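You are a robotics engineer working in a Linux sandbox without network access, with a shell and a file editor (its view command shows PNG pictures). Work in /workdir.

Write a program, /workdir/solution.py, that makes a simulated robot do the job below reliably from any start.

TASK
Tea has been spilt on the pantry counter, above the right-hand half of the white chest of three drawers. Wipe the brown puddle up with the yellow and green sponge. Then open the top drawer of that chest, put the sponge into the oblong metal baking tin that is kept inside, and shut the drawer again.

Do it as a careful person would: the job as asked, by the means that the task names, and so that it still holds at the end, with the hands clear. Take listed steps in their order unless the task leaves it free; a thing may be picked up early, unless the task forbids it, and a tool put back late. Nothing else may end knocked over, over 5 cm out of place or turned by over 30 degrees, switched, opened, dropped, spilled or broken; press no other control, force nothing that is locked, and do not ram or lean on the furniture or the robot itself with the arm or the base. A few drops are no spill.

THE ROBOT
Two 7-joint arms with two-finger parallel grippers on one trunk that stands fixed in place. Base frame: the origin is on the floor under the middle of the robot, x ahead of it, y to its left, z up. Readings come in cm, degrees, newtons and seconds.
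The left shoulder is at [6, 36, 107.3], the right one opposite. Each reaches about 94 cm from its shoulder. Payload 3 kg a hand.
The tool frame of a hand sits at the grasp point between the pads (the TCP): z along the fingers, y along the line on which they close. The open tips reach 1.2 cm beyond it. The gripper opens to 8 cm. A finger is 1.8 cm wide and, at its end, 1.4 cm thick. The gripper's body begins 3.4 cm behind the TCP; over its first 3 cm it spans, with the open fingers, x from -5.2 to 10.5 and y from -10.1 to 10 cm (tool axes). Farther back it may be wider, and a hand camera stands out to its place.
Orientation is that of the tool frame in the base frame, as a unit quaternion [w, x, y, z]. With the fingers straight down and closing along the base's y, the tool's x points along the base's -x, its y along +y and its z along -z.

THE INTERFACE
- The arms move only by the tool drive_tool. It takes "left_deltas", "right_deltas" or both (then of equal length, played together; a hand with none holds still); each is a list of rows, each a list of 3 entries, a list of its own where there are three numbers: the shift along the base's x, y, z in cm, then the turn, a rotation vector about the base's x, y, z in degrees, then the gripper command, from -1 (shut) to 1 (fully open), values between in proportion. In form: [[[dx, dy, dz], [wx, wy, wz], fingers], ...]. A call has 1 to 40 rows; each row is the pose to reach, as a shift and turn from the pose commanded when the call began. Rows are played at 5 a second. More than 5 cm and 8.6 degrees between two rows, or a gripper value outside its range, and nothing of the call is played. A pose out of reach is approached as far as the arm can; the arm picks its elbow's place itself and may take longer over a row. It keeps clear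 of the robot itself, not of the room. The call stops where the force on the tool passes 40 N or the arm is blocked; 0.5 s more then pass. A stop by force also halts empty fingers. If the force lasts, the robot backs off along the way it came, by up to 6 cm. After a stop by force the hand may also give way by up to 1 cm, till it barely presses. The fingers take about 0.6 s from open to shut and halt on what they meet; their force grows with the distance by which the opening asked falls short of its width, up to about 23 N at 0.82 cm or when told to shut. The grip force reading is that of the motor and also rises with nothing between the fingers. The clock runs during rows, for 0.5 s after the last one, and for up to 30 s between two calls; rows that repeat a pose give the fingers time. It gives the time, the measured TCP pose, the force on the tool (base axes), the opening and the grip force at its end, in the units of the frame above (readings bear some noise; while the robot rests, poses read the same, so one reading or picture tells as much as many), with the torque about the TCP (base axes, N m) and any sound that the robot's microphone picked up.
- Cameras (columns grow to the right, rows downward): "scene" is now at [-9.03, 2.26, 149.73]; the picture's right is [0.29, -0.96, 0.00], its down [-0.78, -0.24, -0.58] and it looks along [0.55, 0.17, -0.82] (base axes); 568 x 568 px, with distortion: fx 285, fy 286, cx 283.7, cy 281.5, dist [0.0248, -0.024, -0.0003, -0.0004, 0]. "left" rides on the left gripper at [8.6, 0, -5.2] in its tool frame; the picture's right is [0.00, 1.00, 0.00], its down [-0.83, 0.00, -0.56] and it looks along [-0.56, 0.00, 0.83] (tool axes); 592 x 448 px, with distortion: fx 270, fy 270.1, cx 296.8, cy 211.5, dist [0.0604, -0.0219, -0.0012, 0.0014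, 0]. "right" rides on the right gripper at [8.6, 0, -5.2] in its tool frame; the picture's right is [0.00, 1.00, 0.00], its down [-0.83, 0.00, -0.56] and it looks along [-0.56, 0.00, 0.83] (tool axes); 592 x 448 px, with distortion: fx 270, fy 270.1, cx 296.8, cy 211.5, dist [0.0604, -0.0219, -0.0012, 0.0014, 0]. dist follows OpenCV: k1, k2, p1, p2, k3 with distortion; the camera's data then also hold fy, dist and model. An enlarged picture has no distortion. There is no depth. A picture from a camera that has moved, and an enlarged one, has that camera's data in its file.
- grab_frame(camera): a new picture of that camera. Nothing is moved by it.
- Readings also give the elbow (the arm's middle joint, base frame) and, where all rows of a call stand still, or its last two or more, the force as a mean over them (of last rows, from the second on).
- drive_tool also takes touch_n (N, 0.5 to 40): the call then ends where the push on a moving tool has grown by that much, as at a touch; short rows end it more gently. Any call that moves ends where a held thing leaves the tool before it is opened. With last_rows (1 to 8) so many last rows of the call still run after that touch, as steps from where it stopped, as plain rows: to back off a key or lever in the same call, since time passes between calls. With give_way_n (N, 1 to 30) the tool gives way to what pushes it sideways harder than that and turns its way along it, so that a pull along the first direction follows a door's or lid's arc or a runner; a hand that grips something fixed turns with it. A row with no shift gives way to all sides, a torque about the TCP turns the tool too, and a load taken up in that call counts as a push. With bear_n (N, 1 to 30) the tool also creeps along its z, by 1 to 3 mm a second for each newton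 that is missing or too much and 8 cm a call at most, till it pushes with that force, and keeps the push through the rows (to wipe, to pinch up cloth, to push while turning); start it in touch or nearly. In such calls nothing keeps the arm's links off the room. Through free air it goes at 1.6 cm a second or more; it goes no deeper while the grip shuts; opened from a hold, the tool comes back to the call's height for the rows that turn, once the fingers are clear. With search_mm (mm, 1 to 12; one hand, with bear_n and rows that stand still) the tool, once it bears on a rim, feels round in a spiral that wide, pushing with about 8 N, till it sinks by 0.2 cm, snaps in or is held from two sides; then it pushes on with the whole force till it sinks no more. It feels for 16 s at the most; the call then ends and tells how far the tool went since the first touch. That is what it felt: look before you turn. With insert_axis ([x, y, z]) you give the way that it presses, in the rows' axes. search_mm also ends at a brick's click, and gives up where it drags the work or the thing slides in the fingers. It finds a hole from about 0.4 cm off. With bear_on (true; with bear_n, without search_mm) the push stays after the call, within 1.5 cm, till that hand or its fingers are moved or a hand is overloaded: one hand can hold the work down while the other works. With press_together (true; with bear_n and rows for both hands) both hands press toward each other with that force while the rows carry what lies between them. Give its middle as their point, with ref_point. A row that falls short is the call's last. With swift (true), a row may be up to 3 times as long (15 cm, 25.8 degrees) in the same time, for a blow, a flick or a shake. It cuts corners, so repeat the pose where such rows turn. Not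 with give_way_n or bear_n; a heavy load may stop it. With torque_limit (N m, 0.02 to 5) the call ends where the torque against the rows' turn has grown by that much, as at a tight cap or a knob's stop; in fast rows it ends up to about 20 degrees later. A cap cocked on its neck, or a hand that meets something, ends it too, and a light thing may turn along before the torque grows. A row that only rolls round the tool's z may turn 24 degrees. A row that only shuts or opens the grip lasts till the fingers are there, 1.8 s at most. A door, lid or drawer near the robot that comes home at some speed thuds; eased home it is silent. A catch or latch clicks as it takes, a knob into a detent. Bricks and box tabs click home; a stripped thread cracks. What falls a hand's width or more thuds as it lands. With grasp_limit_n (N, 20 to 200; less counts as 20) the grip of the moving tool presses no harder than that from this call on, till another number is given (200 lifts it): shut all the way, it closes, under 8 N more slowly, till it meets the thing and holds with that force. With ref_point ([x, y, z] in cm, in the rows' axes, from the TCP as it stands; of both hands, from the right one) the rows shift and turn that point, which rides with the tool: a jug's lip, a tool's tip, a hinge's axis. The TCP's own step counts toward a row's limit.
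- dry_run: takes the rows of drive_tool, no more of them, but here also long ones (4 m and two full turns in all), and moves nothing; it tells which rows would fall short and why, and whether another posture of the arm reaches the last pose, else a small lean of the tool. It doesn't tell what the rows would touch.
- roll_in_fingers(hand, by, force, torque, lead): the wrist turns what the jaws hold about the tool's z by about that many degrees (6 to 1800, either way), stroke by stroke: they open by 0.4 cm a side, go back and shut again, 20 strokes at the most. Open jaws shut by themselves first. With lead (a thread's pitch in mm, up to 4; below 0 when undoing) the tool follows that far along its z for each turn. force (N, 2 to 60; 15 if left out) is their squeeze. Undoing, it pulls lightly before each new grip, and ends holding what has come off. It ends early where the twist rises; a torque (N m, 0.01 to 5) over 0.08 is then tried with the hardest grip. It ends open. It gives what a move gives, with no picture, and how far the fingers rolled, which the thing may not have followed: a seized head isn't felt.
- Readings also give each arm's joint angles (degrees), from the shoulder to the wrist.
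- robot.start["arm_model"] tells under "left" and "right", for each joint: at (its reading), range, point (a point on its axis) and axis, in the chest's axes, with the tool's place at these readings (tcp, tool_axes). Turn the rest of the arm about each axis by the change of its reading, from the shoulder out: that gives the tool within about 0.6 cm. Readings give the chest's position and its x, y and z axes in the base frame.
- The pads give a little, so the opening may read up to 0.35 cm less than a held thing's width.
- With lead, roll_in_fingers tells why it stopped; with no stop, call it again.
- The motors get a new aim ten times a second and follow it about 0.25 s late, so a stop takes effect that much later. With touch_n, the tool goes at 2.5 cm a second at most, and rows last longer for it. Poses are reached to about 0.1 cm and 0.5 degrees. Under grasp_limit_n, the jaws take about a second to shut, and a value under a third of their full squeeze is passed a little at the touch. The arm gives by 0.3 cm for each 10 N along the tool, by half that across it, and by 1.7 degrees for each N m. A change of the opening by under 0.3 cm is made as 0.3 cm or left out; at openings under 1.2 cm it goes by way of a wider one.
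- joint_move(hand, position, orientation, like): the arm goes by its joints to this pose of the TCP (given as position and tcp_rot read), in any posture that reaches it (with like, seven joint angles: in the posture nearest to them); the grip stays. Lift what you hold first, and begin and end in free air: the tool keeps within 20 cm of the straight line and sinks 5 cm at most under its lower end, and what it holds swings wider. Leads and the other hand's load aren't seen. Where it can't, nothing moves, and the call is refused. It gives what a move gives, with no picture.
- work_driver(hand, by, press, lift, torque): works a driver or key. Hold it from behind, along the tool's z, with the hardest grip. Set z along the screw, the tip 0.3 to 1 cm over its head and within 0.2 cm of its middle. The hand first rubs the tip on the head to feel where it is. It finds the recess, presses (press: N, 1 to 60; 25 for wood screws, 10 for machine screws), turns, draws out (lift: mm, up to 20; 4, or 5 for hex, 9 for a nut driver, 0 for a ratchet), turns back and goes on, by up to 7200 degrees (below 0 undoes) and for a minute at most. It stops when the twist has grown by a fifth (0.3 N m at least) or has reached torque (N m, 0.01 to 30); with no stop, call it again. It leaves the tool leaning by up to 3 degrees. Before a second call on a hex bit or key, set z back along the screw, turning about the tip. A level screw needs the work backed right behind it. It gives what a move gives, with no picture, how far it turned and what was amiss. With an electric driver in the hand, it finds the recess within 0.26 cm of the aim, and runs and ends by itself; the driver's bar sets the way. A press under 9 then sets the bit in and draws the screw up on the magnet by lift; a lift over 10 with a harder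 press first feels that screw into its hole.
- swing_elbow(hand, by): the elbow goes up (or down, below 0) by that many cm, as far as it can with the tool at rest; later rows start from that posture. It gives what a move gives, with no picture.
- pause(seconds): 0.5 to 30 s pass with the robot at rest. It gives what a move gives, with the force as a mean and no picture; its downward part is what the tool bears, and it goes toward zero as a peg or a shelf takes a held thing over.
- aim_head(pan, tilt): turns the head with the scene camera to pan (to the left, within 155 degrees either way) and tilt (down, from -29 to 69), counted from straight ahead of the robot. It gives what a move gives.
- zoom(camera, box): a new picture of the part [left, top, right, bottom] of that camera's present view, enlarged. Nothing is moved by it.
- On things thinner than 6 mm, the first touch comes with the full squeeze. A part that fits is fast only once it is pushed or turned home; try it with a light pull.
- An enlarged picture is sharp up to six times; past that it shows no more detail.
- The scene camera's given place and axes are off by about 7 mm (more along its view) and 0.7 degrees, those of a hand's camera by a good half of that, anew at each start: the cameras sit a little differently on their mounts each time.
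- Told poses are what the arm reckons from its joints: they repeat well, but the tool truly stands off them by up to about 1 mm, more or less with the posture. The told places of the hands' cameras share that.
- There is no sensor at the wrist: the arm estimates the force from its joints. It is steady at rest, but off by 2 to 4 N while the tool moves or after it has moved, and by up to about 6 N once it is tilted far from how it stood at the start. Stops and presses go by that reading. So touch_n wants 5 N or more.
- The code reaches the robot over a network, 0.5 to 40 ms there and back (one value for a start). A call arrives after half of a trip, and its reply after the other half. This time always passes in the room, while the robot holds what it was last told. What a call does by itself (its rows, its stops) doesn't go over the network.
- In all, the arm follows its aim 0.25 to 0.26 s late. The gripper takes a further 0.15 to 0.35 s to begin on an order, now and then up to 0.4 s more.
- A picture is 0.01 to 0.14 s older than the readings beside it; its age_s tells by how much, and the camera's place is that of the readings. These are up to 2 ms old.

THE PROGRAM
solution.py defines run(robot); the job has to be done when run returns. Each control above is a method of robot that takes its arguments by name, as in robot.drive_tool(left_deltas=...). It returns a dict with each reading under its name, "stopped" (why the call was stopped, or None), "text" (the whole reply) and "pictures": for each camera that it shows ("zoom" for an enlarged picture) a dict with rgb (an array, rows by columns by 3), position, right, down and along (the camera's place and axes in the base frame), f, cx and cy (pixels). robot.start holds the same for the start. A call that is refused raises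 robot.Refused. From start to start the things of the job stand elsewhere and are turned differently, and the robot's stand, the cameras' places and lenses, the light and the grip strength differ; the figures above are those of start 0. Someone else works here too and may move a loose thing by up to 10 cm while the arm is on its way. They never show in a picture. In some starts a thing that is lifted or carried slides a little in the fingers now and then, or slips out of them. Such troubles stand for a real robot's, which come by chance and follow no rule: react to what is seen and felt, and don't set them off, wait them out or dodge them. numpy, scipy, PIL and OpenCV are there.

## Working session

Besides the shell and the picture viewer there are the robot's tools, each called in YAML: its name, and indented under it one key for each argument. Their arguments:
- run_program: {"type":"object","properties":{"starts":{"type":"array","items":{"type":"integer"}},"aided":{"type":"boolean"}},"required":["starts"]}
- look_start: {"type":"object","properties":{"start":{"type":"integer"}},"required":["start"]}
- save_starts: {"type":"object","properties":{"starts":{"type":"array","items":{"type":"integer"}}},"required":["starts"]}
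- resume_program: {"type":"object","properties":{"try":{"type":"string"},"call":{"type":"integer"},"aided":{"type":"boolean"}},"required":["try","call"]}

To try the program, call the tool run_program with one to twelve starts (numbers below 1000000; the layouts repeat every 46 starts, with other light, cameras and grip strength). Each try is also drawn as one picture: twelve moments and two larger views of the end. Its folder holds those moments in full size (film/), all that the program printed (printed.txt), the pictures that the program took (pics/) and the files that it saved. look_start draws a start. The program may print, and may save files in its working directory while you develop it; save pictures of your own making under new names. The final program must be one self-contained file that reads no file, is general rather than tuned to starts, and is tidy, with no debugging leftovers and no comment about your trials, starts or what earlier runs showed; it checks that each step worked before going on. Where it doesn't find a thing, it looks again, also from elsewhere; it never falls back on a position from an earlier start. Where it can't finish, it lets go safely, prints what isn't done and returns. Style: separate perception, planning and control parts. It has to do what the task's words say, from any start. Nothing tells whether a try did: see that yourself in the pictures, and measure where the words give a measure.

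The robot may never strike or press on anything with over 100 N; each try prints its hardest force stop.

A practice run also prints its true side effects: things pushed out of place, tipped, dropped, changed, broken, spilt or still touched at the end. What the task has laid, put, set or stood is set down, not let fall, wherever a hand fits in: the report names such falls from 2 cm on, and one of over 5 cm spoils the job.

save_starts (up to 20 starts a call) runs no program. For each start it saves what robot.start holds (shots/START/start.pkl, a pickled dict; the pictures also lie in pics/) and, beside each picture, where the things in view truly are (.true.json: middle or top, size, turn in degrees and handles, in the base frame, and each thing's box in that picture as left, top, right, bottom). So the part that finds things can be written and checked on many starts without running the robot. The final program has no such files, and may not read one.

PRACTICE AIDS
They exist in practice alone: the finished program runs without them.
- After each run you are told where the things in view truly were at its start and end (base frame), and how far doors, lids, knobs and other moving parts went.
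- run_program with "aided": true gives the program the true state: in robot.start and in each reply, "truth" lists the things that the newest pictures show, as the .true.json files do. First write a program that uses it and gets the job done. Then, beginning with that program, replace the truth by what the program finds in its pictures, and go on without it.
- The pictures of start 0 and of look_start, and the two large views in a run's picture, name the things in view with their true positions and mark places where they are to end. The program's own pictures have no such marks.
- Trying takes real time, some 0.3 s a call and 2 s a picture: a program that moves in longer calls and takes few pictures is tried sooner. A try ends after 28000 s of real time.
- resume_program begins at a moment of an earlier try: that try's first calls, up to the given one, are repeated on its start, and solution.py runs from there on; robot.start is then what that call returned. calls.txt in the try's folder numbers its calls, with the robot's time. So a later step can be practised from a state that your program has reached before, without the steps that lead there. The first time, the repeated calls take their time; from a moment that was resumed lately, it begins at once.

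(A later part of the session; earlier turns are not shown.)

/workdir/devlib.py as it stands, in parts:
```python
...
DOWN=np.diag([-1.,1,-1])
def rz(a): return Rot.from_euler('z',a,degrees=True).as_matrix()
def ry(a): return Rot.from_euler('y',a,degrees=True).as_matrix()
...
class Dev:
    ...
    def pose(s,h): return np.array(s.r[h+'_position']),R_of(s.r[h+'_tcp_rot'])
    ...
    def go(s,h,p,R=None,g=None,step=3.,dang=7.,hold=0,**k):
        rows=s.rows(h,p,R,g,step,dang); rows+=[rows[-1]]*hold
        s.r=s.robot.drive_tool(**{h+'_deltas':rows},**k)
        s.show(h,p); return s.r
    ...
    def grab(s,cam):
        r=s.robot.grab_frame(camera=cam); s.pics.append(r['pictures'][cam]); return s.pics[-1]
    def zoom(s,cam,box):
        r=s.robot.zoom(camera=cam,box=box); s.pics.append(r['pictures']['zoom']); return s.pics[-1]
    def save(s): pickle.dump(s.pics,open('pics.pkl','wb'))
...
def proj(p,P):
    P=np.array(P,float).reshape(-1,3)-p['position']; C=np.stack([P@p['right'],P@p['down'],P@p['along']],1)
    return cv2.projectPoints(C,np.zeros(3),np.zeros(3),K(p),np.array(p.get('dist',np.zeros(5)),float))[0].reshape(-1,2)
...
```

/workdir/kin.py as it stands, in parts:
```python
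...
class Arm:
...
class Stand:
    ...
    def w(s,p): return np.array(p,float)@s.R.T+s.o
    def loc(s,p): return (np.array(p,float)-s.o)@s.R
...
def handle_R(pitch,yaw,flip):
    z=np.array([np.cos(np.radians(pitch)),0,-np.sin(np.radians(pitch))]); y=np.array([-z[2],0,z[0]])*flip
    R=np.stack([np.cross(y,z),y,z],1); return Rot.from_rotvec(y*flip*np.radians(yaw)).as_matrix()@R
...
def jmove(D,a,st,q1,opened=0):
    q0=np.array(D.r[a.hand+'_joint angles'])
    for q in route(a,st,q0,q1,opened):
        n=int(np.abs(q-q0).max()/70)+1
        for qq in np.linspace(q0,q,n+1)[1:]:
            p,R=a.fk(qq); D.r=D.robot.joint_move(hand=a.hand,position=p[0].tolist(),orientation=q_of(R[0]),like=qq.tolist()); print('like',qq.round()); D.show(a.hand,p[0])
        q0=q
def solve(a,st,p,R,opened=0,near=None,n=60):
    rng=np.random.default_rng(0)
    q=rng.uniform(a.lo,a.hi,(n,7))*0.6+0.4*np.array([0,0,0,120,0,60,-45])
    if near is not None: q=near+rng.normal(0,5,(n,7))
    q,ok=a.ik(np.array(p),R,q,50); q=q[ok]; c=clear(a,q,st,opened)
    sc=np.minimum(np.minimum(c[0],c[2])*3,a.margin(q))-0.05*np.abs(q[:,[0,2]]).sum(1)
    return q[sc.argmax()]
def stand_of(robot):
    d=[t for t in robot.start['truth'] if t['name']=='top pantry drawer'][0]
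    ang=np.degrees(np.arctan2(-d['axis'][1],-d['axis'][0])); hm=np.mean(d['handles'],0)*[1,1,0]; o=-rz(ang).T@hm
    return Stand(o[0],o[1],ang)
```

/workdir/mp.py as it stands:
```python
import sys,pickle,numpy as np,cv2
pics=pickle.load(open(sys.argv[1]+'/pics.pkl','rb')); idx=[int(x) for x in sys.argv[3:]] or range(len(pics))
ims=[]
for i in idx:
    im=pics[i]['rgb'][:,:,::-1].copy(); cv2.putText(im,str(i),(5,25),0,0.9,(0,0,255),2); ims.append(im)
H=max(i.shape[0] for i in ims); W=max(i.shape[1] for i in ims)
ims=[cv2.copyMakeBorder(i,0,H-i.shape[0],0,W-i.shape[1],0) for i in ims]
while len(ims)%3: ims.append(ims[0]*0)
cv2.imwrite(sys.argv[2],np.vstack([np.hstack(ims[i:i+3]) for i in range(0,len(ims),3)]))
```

View /workdir/v/a.png

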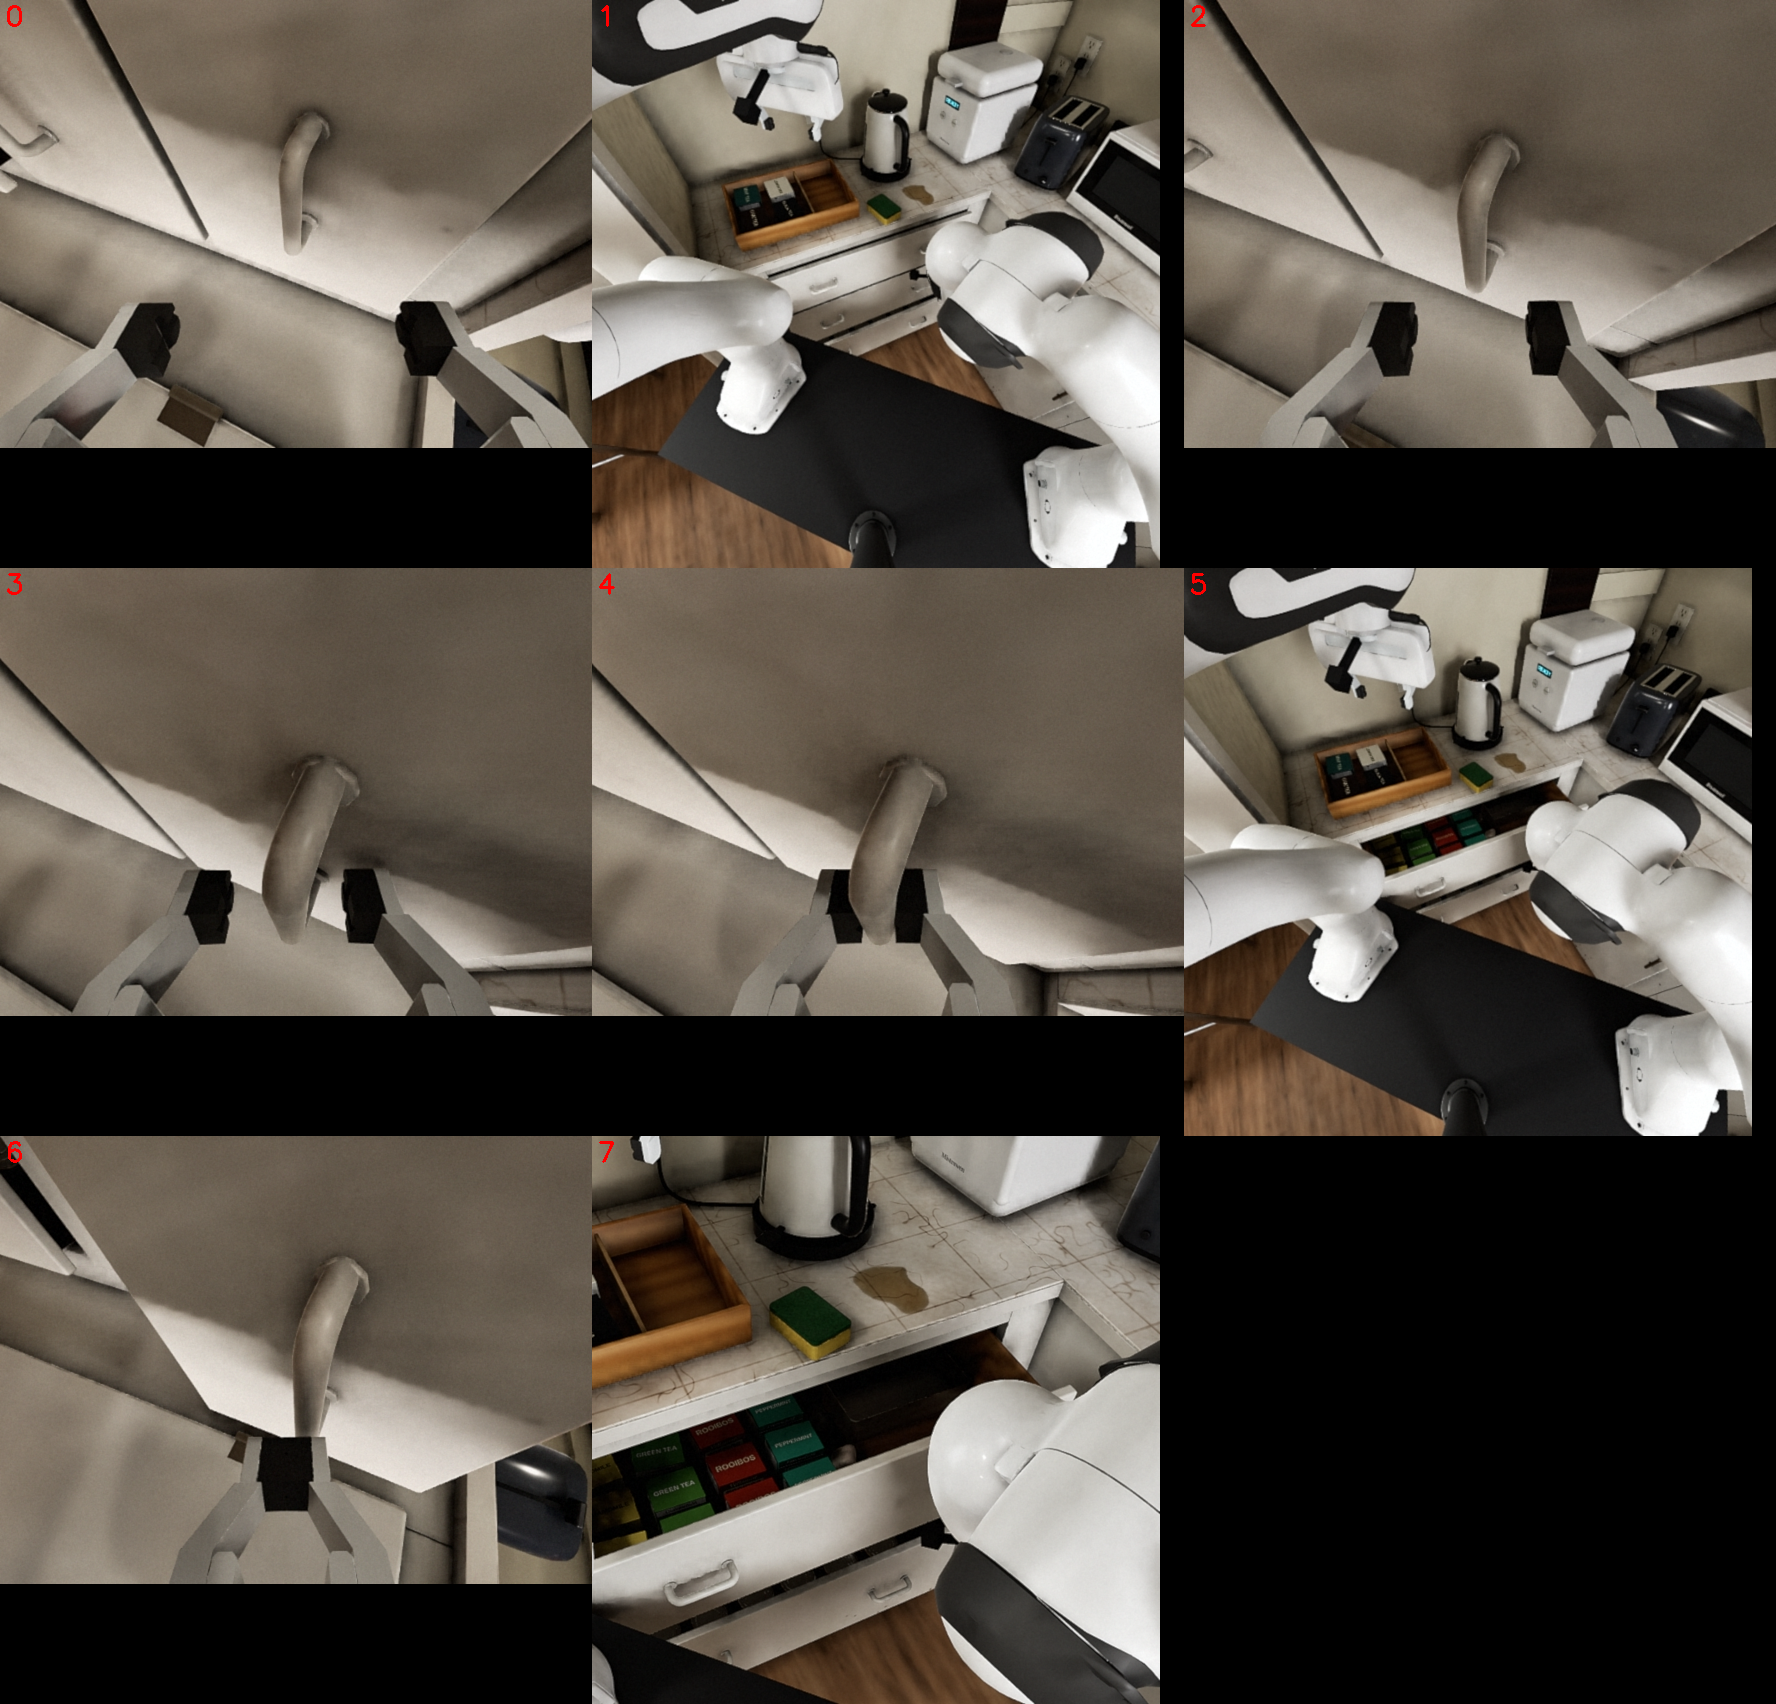

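```bash
cd /workdir; cat > solution.py <<'E'
import sys; sys.path.insert(0,'/workdir')
from kin import *
def run(robot):
    D=Dev(robot); st=stand_of(robot); a=Arm(robot.start,'right'); h='right'
    D.go('left',[35,35,122],DOWN)
    R=st.R@handle_R(15,0,1); p=st.w([0,-20.3,70.2])
    q=solve(a,st,p,R); print(q.round())
    q=solve(a,st,p-R[:,2]*7,R,near=q)
    jmove(D,a,st,q); robot.aim_head(pan=10,tilt=50)
    D.go(h,p-R[:,2]*1,R,g=-0.45)
    D.go(h,p+R[:,2]*3,R,touch_n=6,step=.3); print(st.loc(D.pose(h)[0]))
    D.go(h,D.pose(h)[0]-R[:,2]*.15,g=-1,hold=6,give_way_n=5); D.grab(h); print(st.loc(D.pose(h)[0]))
    c=st.w([2.9,36.5,0]); full=min(29.3,(c[0]-17.5)/st.R[0,0])
    D.go(h,st.w([1.2-full,-20.3,70.]),step=1,touch_n=30); print(st.loc(D.pose(h)[0]))
    D.go(h,D.pose(h)[0],g=0,hold=4)
    D.go(h,D.pose(h)[0]-R[:,2]*5)
    D.go(h,D.pose(h)[0]+[0,0,22])
    R=st.R@ry(-10)@DOWN
    q=solve(a,st,st.w([-8,-22,98]),R,full); jmove(D,a,st,q,full); D.grab(h)
    D.go(h,st.w([-8,-22,86])); D.grab(h)
    D.go(h,st.w([-6,-22,76])); D.grab(h)
    D.go(h,st.w([-6,-22,86]))
    D.go(h,st.w([-8,-12,86])); D.grab(h)
    D.go(h,st.w([-18,-22,90]));D.grab(h)
    D.go(h,st.w([-25,-32,110]))
    p=D.grab('scene'); c=proj(p,st.w([-5,-22,65]))[0]; D.zoom('scene',[int(c[0]-60),int(c[1]-60),int(c[0]+60),int(c[1]+60)])
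    D.save()
E
```

```text
(no output)
```

run_program:
  starts: [5,4]
  aided: true

```text
start 5: the program ran to its end; ended at 47 s after 28 calls; force stops 0; side effects: spare sponge was laid on the spill, not wiped over it; picture: runs/008_start5/film.png
truly, at the start (base frame, cm): sponge middle [69.8, 18.0, 89.1]; top pantry drawer middle [74.5, 25.3, 67.0], slid to 0.0 (shut 0.0, open 29.6); loaf pan middle [96.4, 16.1, 64.4], turned -135.0 degrees; black tea box middle [57.9, 41.7, 90.3], turned -130.0 degrees; wooden tray middle [63.1, 44.0, 90.4], turned -135.0 degrees; lemon tea box middle [65.5, 49.3, 90.3], turned -133.0 degrees; chai tea box middle [51.2, 48.4, 90.3], turned -136.0 degrees; mint tea box middle [58.8, 56.0, 90.3], turned -139.0 degrees; kettle switch middle [82.8, 27.2, 91.3], turned to 0.0 degrees (shut 0.0, open 14.0); kettle lid middle [93.3, 24.0, 109.0], turned to -0.0 degrees (shut 0.0, open 82.0); kettle plug middle [91.9, 48.1, 103.0], turned -45.0 degrees; kettle middle [91.3, 22.0, 98.9], turned -135.0 degrees; kettle cord middle [94.9, 34.7, 89.7]; kettle base middle [93.5, 24.3, 88.6], turned -135.0 degrees
truly, at the end (base frame, cm): sponge middle [69.8, 18.0, 89.1]; top pantry drawer middle [54.2, 4.9, 67.0], slid to 28.76 (shut 0.0, open 29.6); loaf pan middle [76.1, -4.2, 64.4], turned -135.0 degrees; microwave door middle [84.4, -48.3, 98.7], turned to 0.0 degrees (shut 0.0, open 95.0); toaster browning dial middle [99.8, -27.1, 91.3], turned to 100.0 degrees (shut 0.0, open 250.0); microwave timer dial middle [68.1, -61.9, 101.2], turned to 0.0 degrees (shut 0.0, open 180.0); chai tea box middle [51.2, 48.4, 90.3], turned -136.0 degrees; microwave stop button middle [70.0, -61.0, 94.9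], slid to -0.0 (shut 0.0, open 0.3); toaster cancel button middle [102.5, -21.7, 91.3], slid to -0.0 (shut 0.0, open 0.2); black tea box middle [57.9, 41.7, 90.3], turned -130.0 degrees; microwave start button middle [67.4, -63.7, 94.9], slid to -0.0 (shut 0.0, open 0.3); dutch oven middle [92.7, -60.7, 116.1], turned -135.0 degrees; toaster lever middle [111.0, -28.6, 100.1], slid to -0.0 (shut 0.0, open 7.6); wooden tray middle [63.1, 44.0, 90.4], turned -135.0 degrees; mint tea box middle [58.8, 56.0, 90.3], turned -139.0 degrees
truly, parts that move: top pantry drawer slides from 0 (shut) to 296 (open) mm: 0 at the start, 0 to 287.6 on the way, 287.6 at the end; kettle switch turns from 0 (shut) to 14 (open) degrees: 0 at the start, 0 to 0 on the way, 0 at the end; kettle lid turns from 0 (shut) to 82 (open) degrees: -0 at the start, -0 to -0 on the way, -0 at the end; rice cooker cook button slides from 0 (shut) to 3 (open) mm: -0 at the start, -0 to -0 on the way, -0 at the end; toaster cancel button slides from 0 (shut) to 2 (open) mm: -0 at the start, -0 to -0 on the way, -0 at the end; toaster browning dial turns from 0 (shut) to 250 (open) degrees: 100 at the start, 100 to 100 on the way, 100 at the end; middle pantry drawer slides from 0 (shut) to 296 (open) mm: 0 at the start, 0 to 0 on the way, 0 at the end; baking cupboard door turns from 0 (shut) to 105 (open) degrees: 0 at the start, 0 to 0 on the way, 0 at the end
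  ]
14.9 right [78.1  0.2 70. ] -> [78.26, 0.41, 69.88] F [2.9, 5.7, -2.6] w 0.0 20.7 q [15.3, 75.4, 13.0, 65.8, 141.1, 35.4, -76.9] elbow [36.99, -25.57, 107.5] None {'left_mean force': [-0.33, 0.1, 0.13], 'right_mean force': [4.27, 5.81, -3.38]}
[  1.00409163 -20.22325394  69.88      ]
27.1 right [ 57.7 -20.2  70. ] -> [58.01, -19.81, 69.94] F [9.3, 11.5, -7.7] w 0.0 20.5 q [-5.2, 50.0, 9.0, 127.1, 135.9, 68.0, -92.7] elbow [35.41, -37.4, 121.41] None {}
[-27.61251981 -20.20204074  69.94      ]
29.7 right [ 58.  -19.8  69.9] -> [57.69, -20.12, 69.61] F [-3.9, -3.0, -6.4] w 3.85 0.0 q [-5.3, 50.3, 8.8, 127.3, 135.8, 68.1, -92.7] elbow [35.5, -37.51, 121.22] None {'left_mean force': [-0.8, -0.43, 0.1], 'right_mean force': [-2.82, -1.82, -5.07]}
30.7 right [ 54.3 -23.5  70.9] -> [54.35, -23.76, 71.4] F [1.5, 1.8, -0.3] w 4.0 0.1 q [-8.6, 45.6, 6.6, 135.2, 132.1, 72.0, -93.7] elbow [34.12, -39.29, 123.6] None {}
32.8 right [ 54.4 -23.8  93.4] -> [54.33, -23.82, 93.31] F [1.1, 1.3, -1.1] w 4.0 0.1 q [-8.3, 3.9, 11.0, 151.7, 129.8, 57.4, -71.2] elbow [16.28, -35.91, 138.29] None {}
like [  7.  18.   5. 120.  68.  54. -48.]
35.0 right [ 61.4 -12.7  94.7] -> [61.32, -12.74, 94.62] F [1.2, 2.0, -1.8] w 4.0 0.0 q [6.2, 18.2, 6.3, 120.0, 67.1, 53.8, -48.3] elbow [23.49, -33.21, 134.71] None {}
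like [ 23.  32.  -1.  89.   5.  50. -26.]
37.2 right [73.1 -7.2 98. ] -> [73.17, -7.19, 97.98] F [-1.3, -1.7, -0.5] w 4.0 0.1 q [23.1, 32.5, -0.7, 88.1, 5.3, 50.5, -25.6] elbow [28.08, -26.7, 129.51] None {}
38.7 right [73.1 -7.2 86. ] -> [73.12, -7.26, 85.93] F [0.8, 0.8, -0.7] w 4.0 0.0 q [22.4, 42.2, 0.3, 90.8, 5.8, 38.0, -26.7] elbow [31.31, -25.5, 125.19] None {}
40.1 right [74.6 -5.8 76. ] -> [74.59, -5.73, 76.18] F [-0.6, -0.2, 0.7] w 4.0 0.0 q [22.7, 56.5, 0.9, 80.8, 5.4, 33.6, -26.1] elbow [34.5, -23.9, 117.78] None {}
41.5 right [74.6 -5.8 86. ] -> [74.5, -5.87, 85.84] F [0.3, 0.9, -0.6] w 4.0 0.0 q [22.5, 45.5, 0.9, 85.0, 4.8, 40.4, -25.3] elbow [32.1, -25.0, 123.6] None {}
42.8 right [66.1 -0.1 86. ] -> [66.17, -0.16, 86.11] F [1.0, 0.1, 0.6] w 4.0 0.0 q [29.6, 37.2, 1.0, 99.8, 3.3, 33.4, -17.1] elbow [28.21, -23.19, 127.49] None {}
44.4 right [ 66.1 -14.3  90. ] -> [65.98, -14.28, 89.98] F [0.3, 0.2, 0.1] w 4.0 0.1 q [18.9, 24.3, 0.6, 114.7, 7.9, 32.2, -32.0] elbow [25.41, -29.3, 132.71] None {}
47.3 right [ 68.2 -26.3 110. ] -> [68.27, -26.12, 109.97] F [-0.1, -0.5, 0.1] w 4.0 0.0 q [10.3, 8.9, -2.9, 105.0, 7.6, 58.5, -41.1] elbow [18.9, -34.11, 137.21] None {}

start 4: the program ran to its end; ended at 44 s after 29 calls; force stops 0; side effects: spare sponge was laid on the spill, not wiped over it; picture: runs/008_start4/film.png
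truly, at the start (base frame, cm): sponge middle [65.3, 21.6, 89.1]; top pantry drawer middle [67.5, 32.3, 67.0], slid to 0.0 (shut 0.0, open 29.6); loaf pan middle [92.6, 25.4, 64.4], turned -57.0 degrees; black tea box middle [50.8, 48.7, 90.3], turned -130.0 degrees; wooden tray middle [56.0, 51.1, 90.4], turned -135.0 degrees; chai tea box middle [44.1, 55.4, 90.3], turned -136.0 degrees; lemon tea box middle [58.5, 56.4, 90.3], turned -133.0 degrees; mint tea box middle [51.8, 63.1, 90.3], turned -139.0 degrees; kettle switch middle [75.7, 34.2, 91.3], turned to 0.0 degrees (shut 0.0, open 14.0); kettle lid middle [86.3, 31.0, 109.0], turned to -0.0 degrees (shut 0.0, open 82.0); kettle plug middle [84.9, 55.2, 103.0], turned -45.0 degrees; kettle middle [84.3, 29.1, 98.9], turned -135.0 degrees
truly, at the end (base frame, cm): sponge middle [65.3, 21.6, 89.1]; top pantry drawer middle [52.8, 17.7, 67.0], slid to 20.71 (shut 0.0, open 29.6); loaf pan middle [78.0, 10.8, 64.4], turned -57.0 degrees; microwave door middle [77.3, -41.2, 98.7], turned to 0.0 degrees (shut 0.0, open 95.0); microwave timer dial middle [61.0, -54.8, 101.2], turned to 0.0 degrees (shut 0.0, open 180.0); toaster browning dial middle [92.7, -20.0, 91.3], turned to 100.0 degrees (shut 0.0, open 250.0); microwave stop button middle [62.9, -54.0, 94.9], slid to -0.0 (shut 0.0, open 0.3); black tea box middle [50.8, 48.7, 90.3], turned -130.0 degrees; chai tea box middle [44.1, 55.4, 90.3], turned -136.0 degrees; toaster cancel button middle [95.4, -14.6, 91.3], slid to -0.0 (shut 0.0, open 0.2); microwave start button middle [60.3, -56.6, 94.9], slid to -0.0 (shut 0.0, open 0.3); wooden tray middle [56.0, 51.1, 90.4], turned -135.0 degrees; dutch oven middle [85.6, -53.7, 116.1], turned -135.0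 degrees; toaster lever middle [104.0, -21.5, 100.1], slid to -0.0 (shut 0.0, open 7.6); lemon tea box middle [58.5, 56.4, 90.3], turned -133.0 degrees
truly, parts that move: top pantry drawer slides from 0 (shut) to 296 (open) mm: 0 at the start, 0 to 207.5 on the way, 207.1 at the end; kettle switch turns from 0 (shut) to 14 (open) degrees: 0 at the start, 0 to 0 on the way, 0 at the end; kettle lid turns from 0 (shut) to 82 (open) degrees: -0 at the start, -0 to -0 on the way, -0 at the end; rice cooker cook button slides from 0 (shut) to 3 (open) mm: -0 at the start, -0 to -0 on the way, -0 at the end; toaster cancel button slides from 0 (shut) to 2 (open) mm: -0 at the start, -0 to -0 on the way, -0 at the end; toaster browning dial turns from 0 (shut) to 250 (open) degrees: 100 at the start, 100 to 100 on the way, 100 at the end; middle pantry drawer slides from 0 (shut) to 296 (open) mm: 0 at the start, 0 to 0 on the way, 0 at the end; baking cupboard door turns from 0 (shut) to 105 (open) degrees: 0 at the start, 0 to 0 on the way, 0 at the end
.61], 'right_mean force': [0.06, 3.62, -0.43]}
[  0.98287843 -20.20204074  69.94      ]
23.1 right [56.5 -7.4 70. ] -> [56.67, -7.12, 69.95] F [5.2, 12.1, -5.6] w 0.0 22.8 q [-9.4, 57.3, 27.3, 122.0, 147.2, 58.7, -107.3] elbow [36.79, -37.31, 118.2] None {}
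[-19.5515025  -20.21618287  69.95      ]
25.9 right [56.7 -7.1 70. ] -> [56.39, -7.42, 69.57] F [-4.0, -3.7, -4.3] w 3.85 0.0 q [-9.6, 57.5, 27.0, 122.3, 147.0, 58.8, -107.2] elbow [36.8, -37.4, 118.1] None {'left_mean force': [-0.44, 1.49, 0.93], 'right_mean force': [-3.13, -2.01, -3.17]}
26.8 right [ 53.  -10.8  70.9] -> [53.14, -10.91, 71.41] F [-0.5, 3.2, 0.3] w 4.0 0.0 q [-13.6, 52.1, 26.4, 131.8, 144.8, 62.9, -107.5] elbow [35.49, -39.4, 120.89] None {}
28.9 right [ 53.1 -10.9  93.4] -> [53.05, -10.93, 93.3] F [-1.2, 0.6, 0.9] w 4.0 0.0 q [-21.3, 8.8, 43.0, 147.0, 151.3, 48.6, -82.4] elbow [18.09, -34.69, 137.61] None {}
like [ -5.  15.  30. 131. 101.  48. -60.]
30.9 right [54.9 -2.7 96.2] -> [54.88, -2.7, 96.28] F [-2.7, 0.2, 1.2] w 4.0 0.0 q [-4.4, 14.6, 29.0, 130.6, 101.3, 47.8, -59.8] elbow [21.2, -33.1, 136.08] None {}
like [ 11.  21.  17. 114.  51.  47. -38.]
32.8 right [58.2 -0.5 95.7] -> [58.21, -0.45, 95.75] F [-4.2, -0.1, 0.2] w 4.0 0.0 q [9.9, 20.8, 17.9, 114.4, 51.0, 46.5, -37.8] elbow [23.81, -30.3, 134.09] None {}
like [ 27.  27.   3.  98.   1.  46. -16.]
34.7 right [66.1 -0.2 98. ] -> [66.09, -0.25, 97.95] F [-1.9, -0.7, -1.5] w 4.0 0.1 q [27.6, 26.7, 3.1, 97.8, 1.6, 46.2, -15.9] elbow [24.9, -25.6, 131.81] None {}
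36.0 right [66.1 -0.2 86. ] -> [66.11, -0.17, 86.06] F [-0.9, -0.6, 1.8] w 4.0 0.1 q [27.6, 37.2, 3.2, 100.0, 1.0, 33.2, -15.9] elbow [28.51, -23.71, 127.5] None {}
37.4 right [67.5  1.2 76. ] -> [67.52, 1.23, 76.22] F [-3.0, -2.0, 7.2] w 4.0 0.1 q [28.4, 51.5, 2.9, 90.7, 0.1, 28.8, -15.2] elbow [32.1, -21.41, 120.5] None {}
38.8 right [67.5  1.2 86. ] -> [67.42, 1.17, 85.71] F [-1.3, 0.0, -1.8] w 4.0 0.1 q [27.7, 40.3, 3.6, 94.9, 0.2, 35.1, -14.9] elbow [29.4, -23.1, 126.09] None {}
40.1 right [59.   6.9 86. ] -> [59.16, 6.76, 86.08] F [-0.5, 0.1, 0.3] w 4.0 0.3 q [35.6, 34.5, 3.3, 104.9, -1.8, 30.7, -5.3] elbow [25.8, -21.18, 128.71] None {}
41.7 right [59.  -7.3 90. ] -> [58.91, -7.22, 89.95] F [-1.2, 0.9, -0.3] w 4.0 0.0 q [23.1, 19.3, 5.2, 123.4, 2.7, 27.7, -19.5] elbow [22.5, -28.18, 134.4] None {}
43.9 right [ 61.1 -19.3 110. ] -> [61.21, -19.25, 110.07] F [-1.8, 0.2, -0.8] w 4.0 0.0 q [14.2, -0.8, 1.5, 117.5, 6.0, 54.7, -32.5] elbow [13.52, -33.9, 139.01] None {}
```

```bash
cd /workdir; python3 mp.py runs/008_start5 v/a.png 0 1 2 3 4 5 7 6; python3 mp.py runs/008_start4 v/b.png 1 2 3 4 5 7; head -20 runs/008_start5/printed.txt | cut -c1-250
```

```text
2.4 left [ 35  35 122] -> [35.02, 34.99, 121.97] F [0.2, -1.2, 1.0] w 7.99 0.0 q [2.0, -48.5, 0.0, 138.5, 0.0, 89.9, 2.0] elbow [-12.2, 36.61, 134.39] None {}
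[ 13.  73.  14.  70. 141.  37. -79.]
like [ 16.  23.   8. 106.  48.  58. -12.]
4.2 right [61.  -1.5 98.6] -> [61.0, -1.49, 98.59] F [1.2, 0.7, -1.1] w 7.99 0.1 q [16.1, 22.4, 7.8, 105.8, 47.9, 57.9, -11.8] elbow [24.51, -29.49, 133.39] None {}
like [ 11.  42.  12.  99.  95.  51. -49.]
6.1 right [68.7  1.  88.4] -> [68.67, 1.02, 88.4] F [1.0, 2.6, -2.1] w 7.99 0.0 q [11.3, 42.2, 11.7, 98.5, 95.2, 51.4, -48.3] elbow [32.3, -29.01, 125.3] None {}
like [  6.  62.  16.  91. 143.  45. -85.]
8.0 right [72.8 -5.1 72. ] -> [72.84, -5.17, 72.01] F [1.1, 0.9, -0.2] w 7.99 0.1 q [7.9, 61.5, 14.0, 91.6, 143.7, 45.2, -84.4] elbow [37.02, -29.71, 115.3] None {}
10.7 right [76.9 -1.  70.5] -> [76.87, -0.97, 70.49] F [1.3, 1.6, -0.8] w 2.21 0.1 q [13.0, 71.1, 13.6, 73.8, 142.7, 38.4, -79.7] elbow [37.2, -26.81, 109.91] None {}
13.0 right [79.7  1.7 69.4] -> [78.25, 0.27, 69.96] F [1.6, 2.2, -1.2] w 2.21 0.1 q [15.2, 75.1, 13.0, 66.2, 141.5, 35.3, -77.4] elbow [37.01, -25.7, 107.71] stopped in row 8 (right hand): the force on the tool changed by as much as was asked; the co
[  0.89802561 -20.31517782  69.96      ]
14.9 right [78.1  0.2 70. ] -> [78.26, 0.41, 69.88] F [2.9, 5.7, -2.6] w 0.0 20.7 q [15.3, 75.4, 13.0, 65.8, 141.1, 35.4, -76.9] elbow [36.99, -25.57, 107.5] None {'left_mean force': [-0.33, 0.1, 0.13], 'right_mean force': [4.27, 5.81, -3.38]}
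[  1.00409163 -20.22325394  69.88      ]
27.1 right [ 57.7 -20.2  70. ] -> [58.01, -19.81, 69.94] F [9.3, 11.5, -7.7] w 0.0 20.5 q [-5.2, 50.0, 9.0, 127.1, 135.9, 68.0, -92.7] elbow [35.41, -37.4, 121.41] None {}
[-27.61251981 -20.20204074  69.94      ]
29.7 right [ 58.  -19.8  69.9] -> [57.69, -20.12, 69.61] F [-3.9, -3.0, -6.4] w 3.85 0.0 q [-5.3, 50.3, 8.8, 127.3, 135.8, 68.1, -92.7] elbow [35.5, -37.51, 121.22] None {'left_mean force': [-0.8, -0.43, 0.1], 'right_mean force': [-2.82, -1.82, -5.07
30.7 right [ 54.3 -23.5  70.9] -> [54.35, -23.76, 71.4] F [1.5, 1.8, -0.3] w 4.0 0.1 q [-8.6, 45.6, 6.6, 135.2, 132.1, 72.0, -93.7] elbow [34.12, -39.29, 123.6] None {}
32.8 right [ 54.4 -23.8  93.4] -> [54.33, -23.82, 93.31] F [1.1, 1.3, -1.1] w 4.0 0.1 q [-8.3, 3.9, 11.0, 151.7, 129.8, 57.4, -71.2] elbow [16.28, -35.91, 138.29] None {}
like [  7.  18.   5. 120.  68.  54. -48.]
35.0 right [ 61.4 -12.7  94.7] -> [61.32, -12.74, 94.62] F [1.2, 2.0, -1.8] w 4.0 0.0 q [6.2, 18.2, 6.3, 120.0, 67.1, 53.8, -48.3] elbow [23.49, -33.21, 134.71] None {}
```

View /workdir/v/a.png

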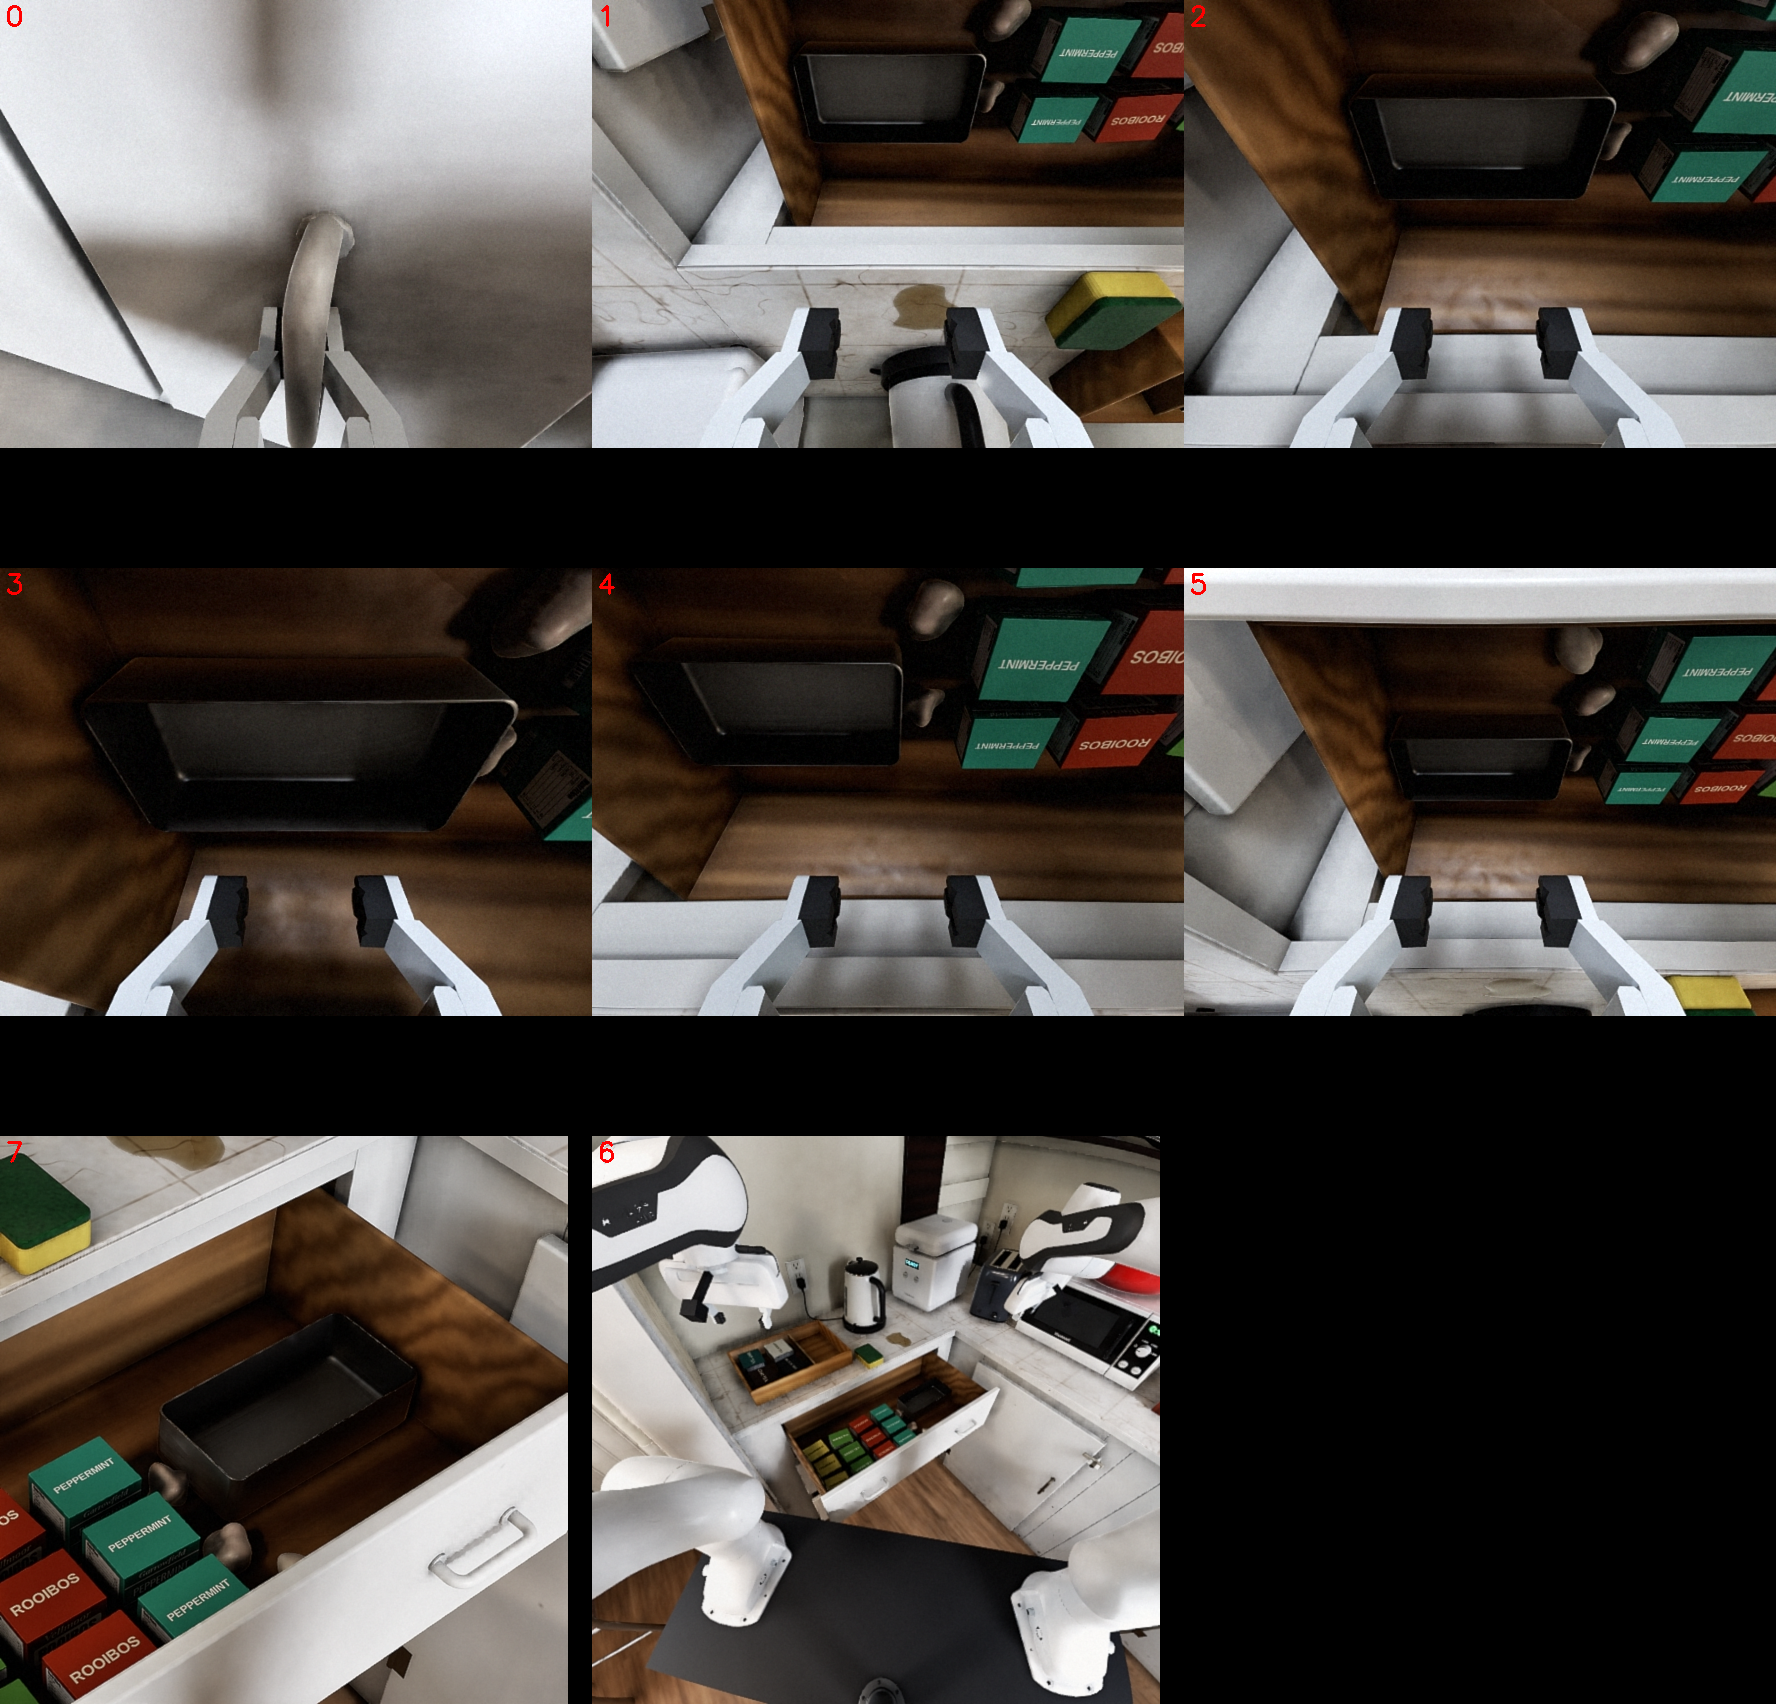

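View /workdir/v/b.png

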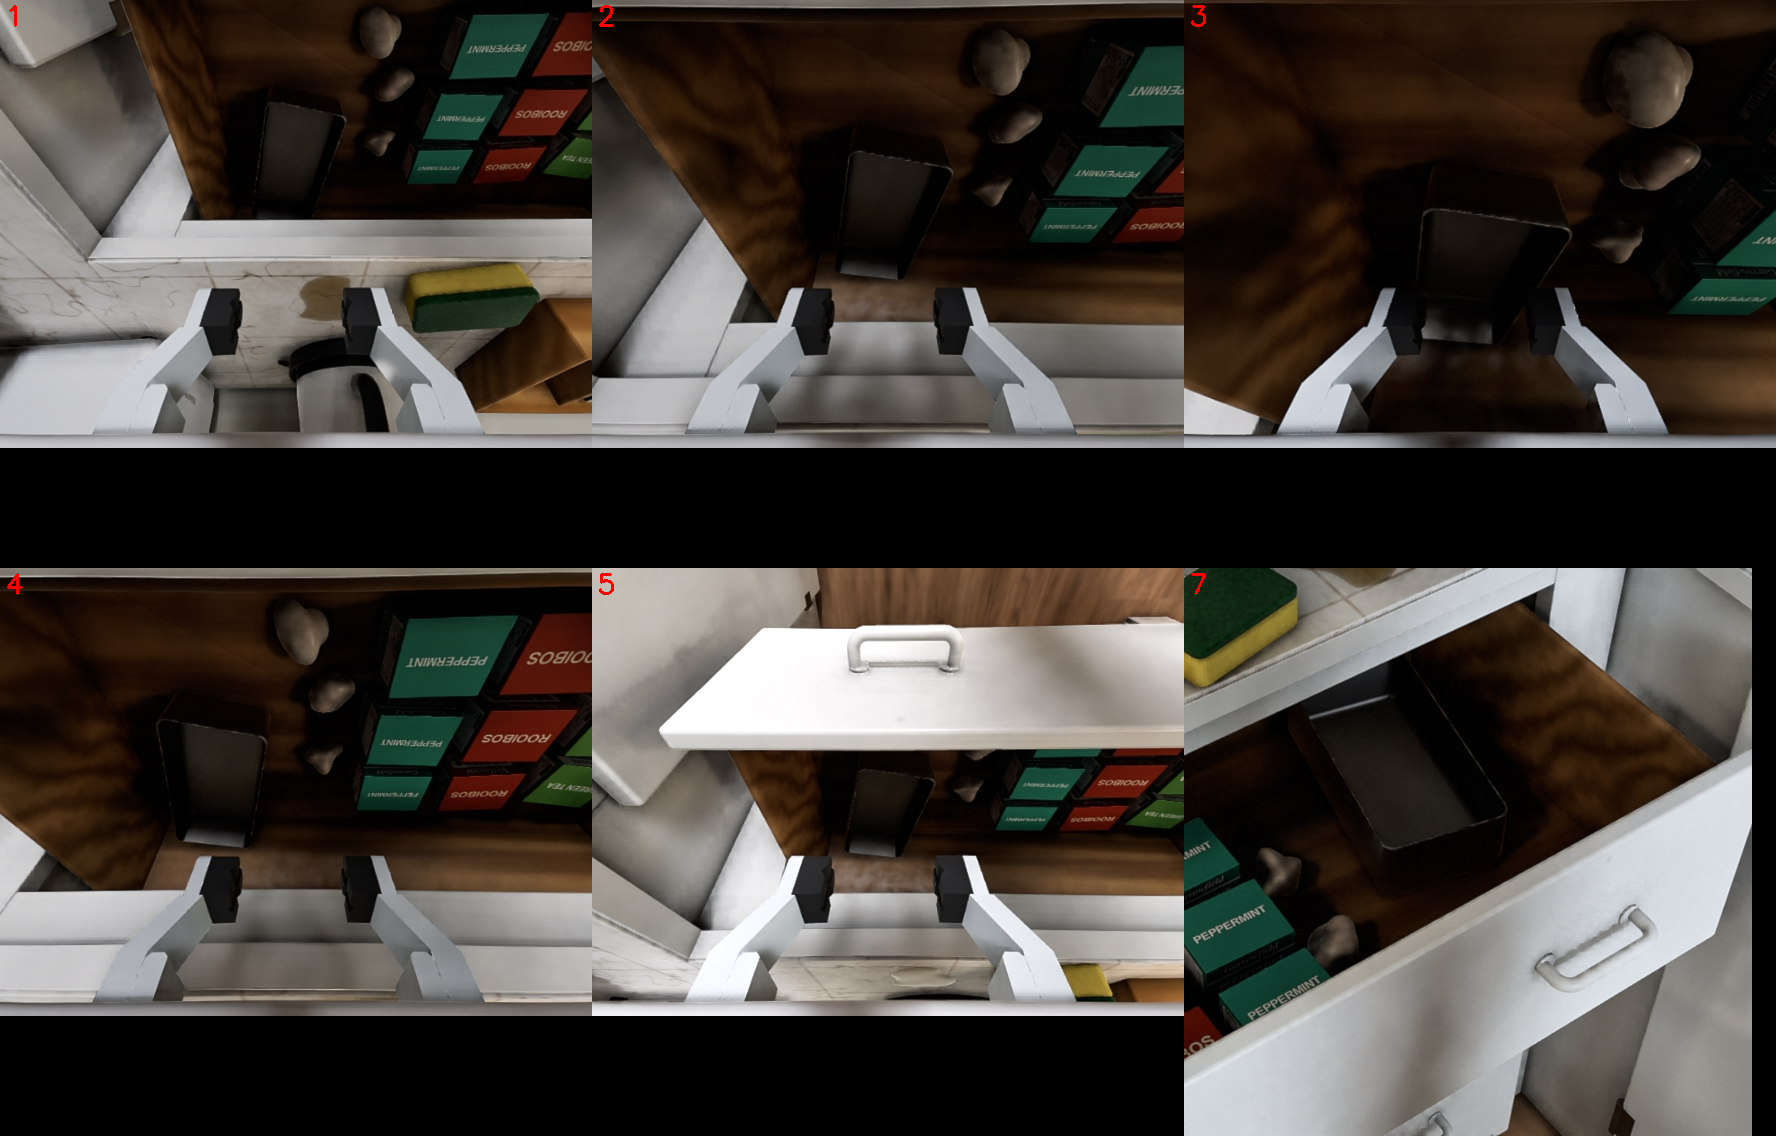

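```bash
cd /workdir; cat > solution.py <<'E'
import sys; sys.path.insert(0,'/workdir')
from kin import *
def run(robot):
    D=Dev(robot); st=stand_of(robot); a=Arm(robot.start,'right'); h='right'
    D.go('left',[38,20,115],DOWN)
    for z in (86.5,83,81,79,76,73):
        D.go(h,[43,-30,z],DOWN,g=-1)
        D.go(h,[53,-30,z],DOWN,touch_n=5,step=.25); print('touch',z,st.loc(D.pose(h)[0]))
        D.go(h,[43,-30,z],DOWN)
    D.go(h,[43,-30,100],DOWN,g=1)
    D.go(h,[55,-28,102],DOWN); D.grab(h)
    sp=[t for t in D.robot.grab_frame(camera='scene')['truth'] if t['name']=='sponge'][0]; print(sp)
    c=np.array(sp['centre']); R=rz(-3)@ry(-10)@DOWN
    D.go(h,[c[0],c[1],95],R); D.grab(h)
    D.go(h,[c[0],c[1],89.7],R); D.grab(h)
    D.go(h,D.pose(h)[0],g=-1,hold=6); D.grab(h)
    D.go(h,[c[0],c[1],93],R); D.grab(h)
    D.go(h,[58.5,-29,93],ry(-10)@DOWN)
    D.go(h,[58.5,-29,88.5],touch_n=5,step=.2);D.grab(h)
    p=D.pose(h)[0]
    D.go(h,p,bear_n=6,hold=5)
    D.go(h,[58.5,-46,D.pose(h)[0][2]],bear_n=6,step=1); D.grab(h)
    D.go(h,D.pose(h)[0]+[0,0,6]); D.grab(h)
    p=D.grab('scene'); c=proj(p,[58.5,-37,87.5])[0]; D.zoom('scene',[int(c[0]-50),int(c[1]-50),int(c[0]+50),int(c[1]+50)])
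    D.go(h,[58,-37,100]); D.grab(h)
    D.save()
E
```

```text
(no output)
```

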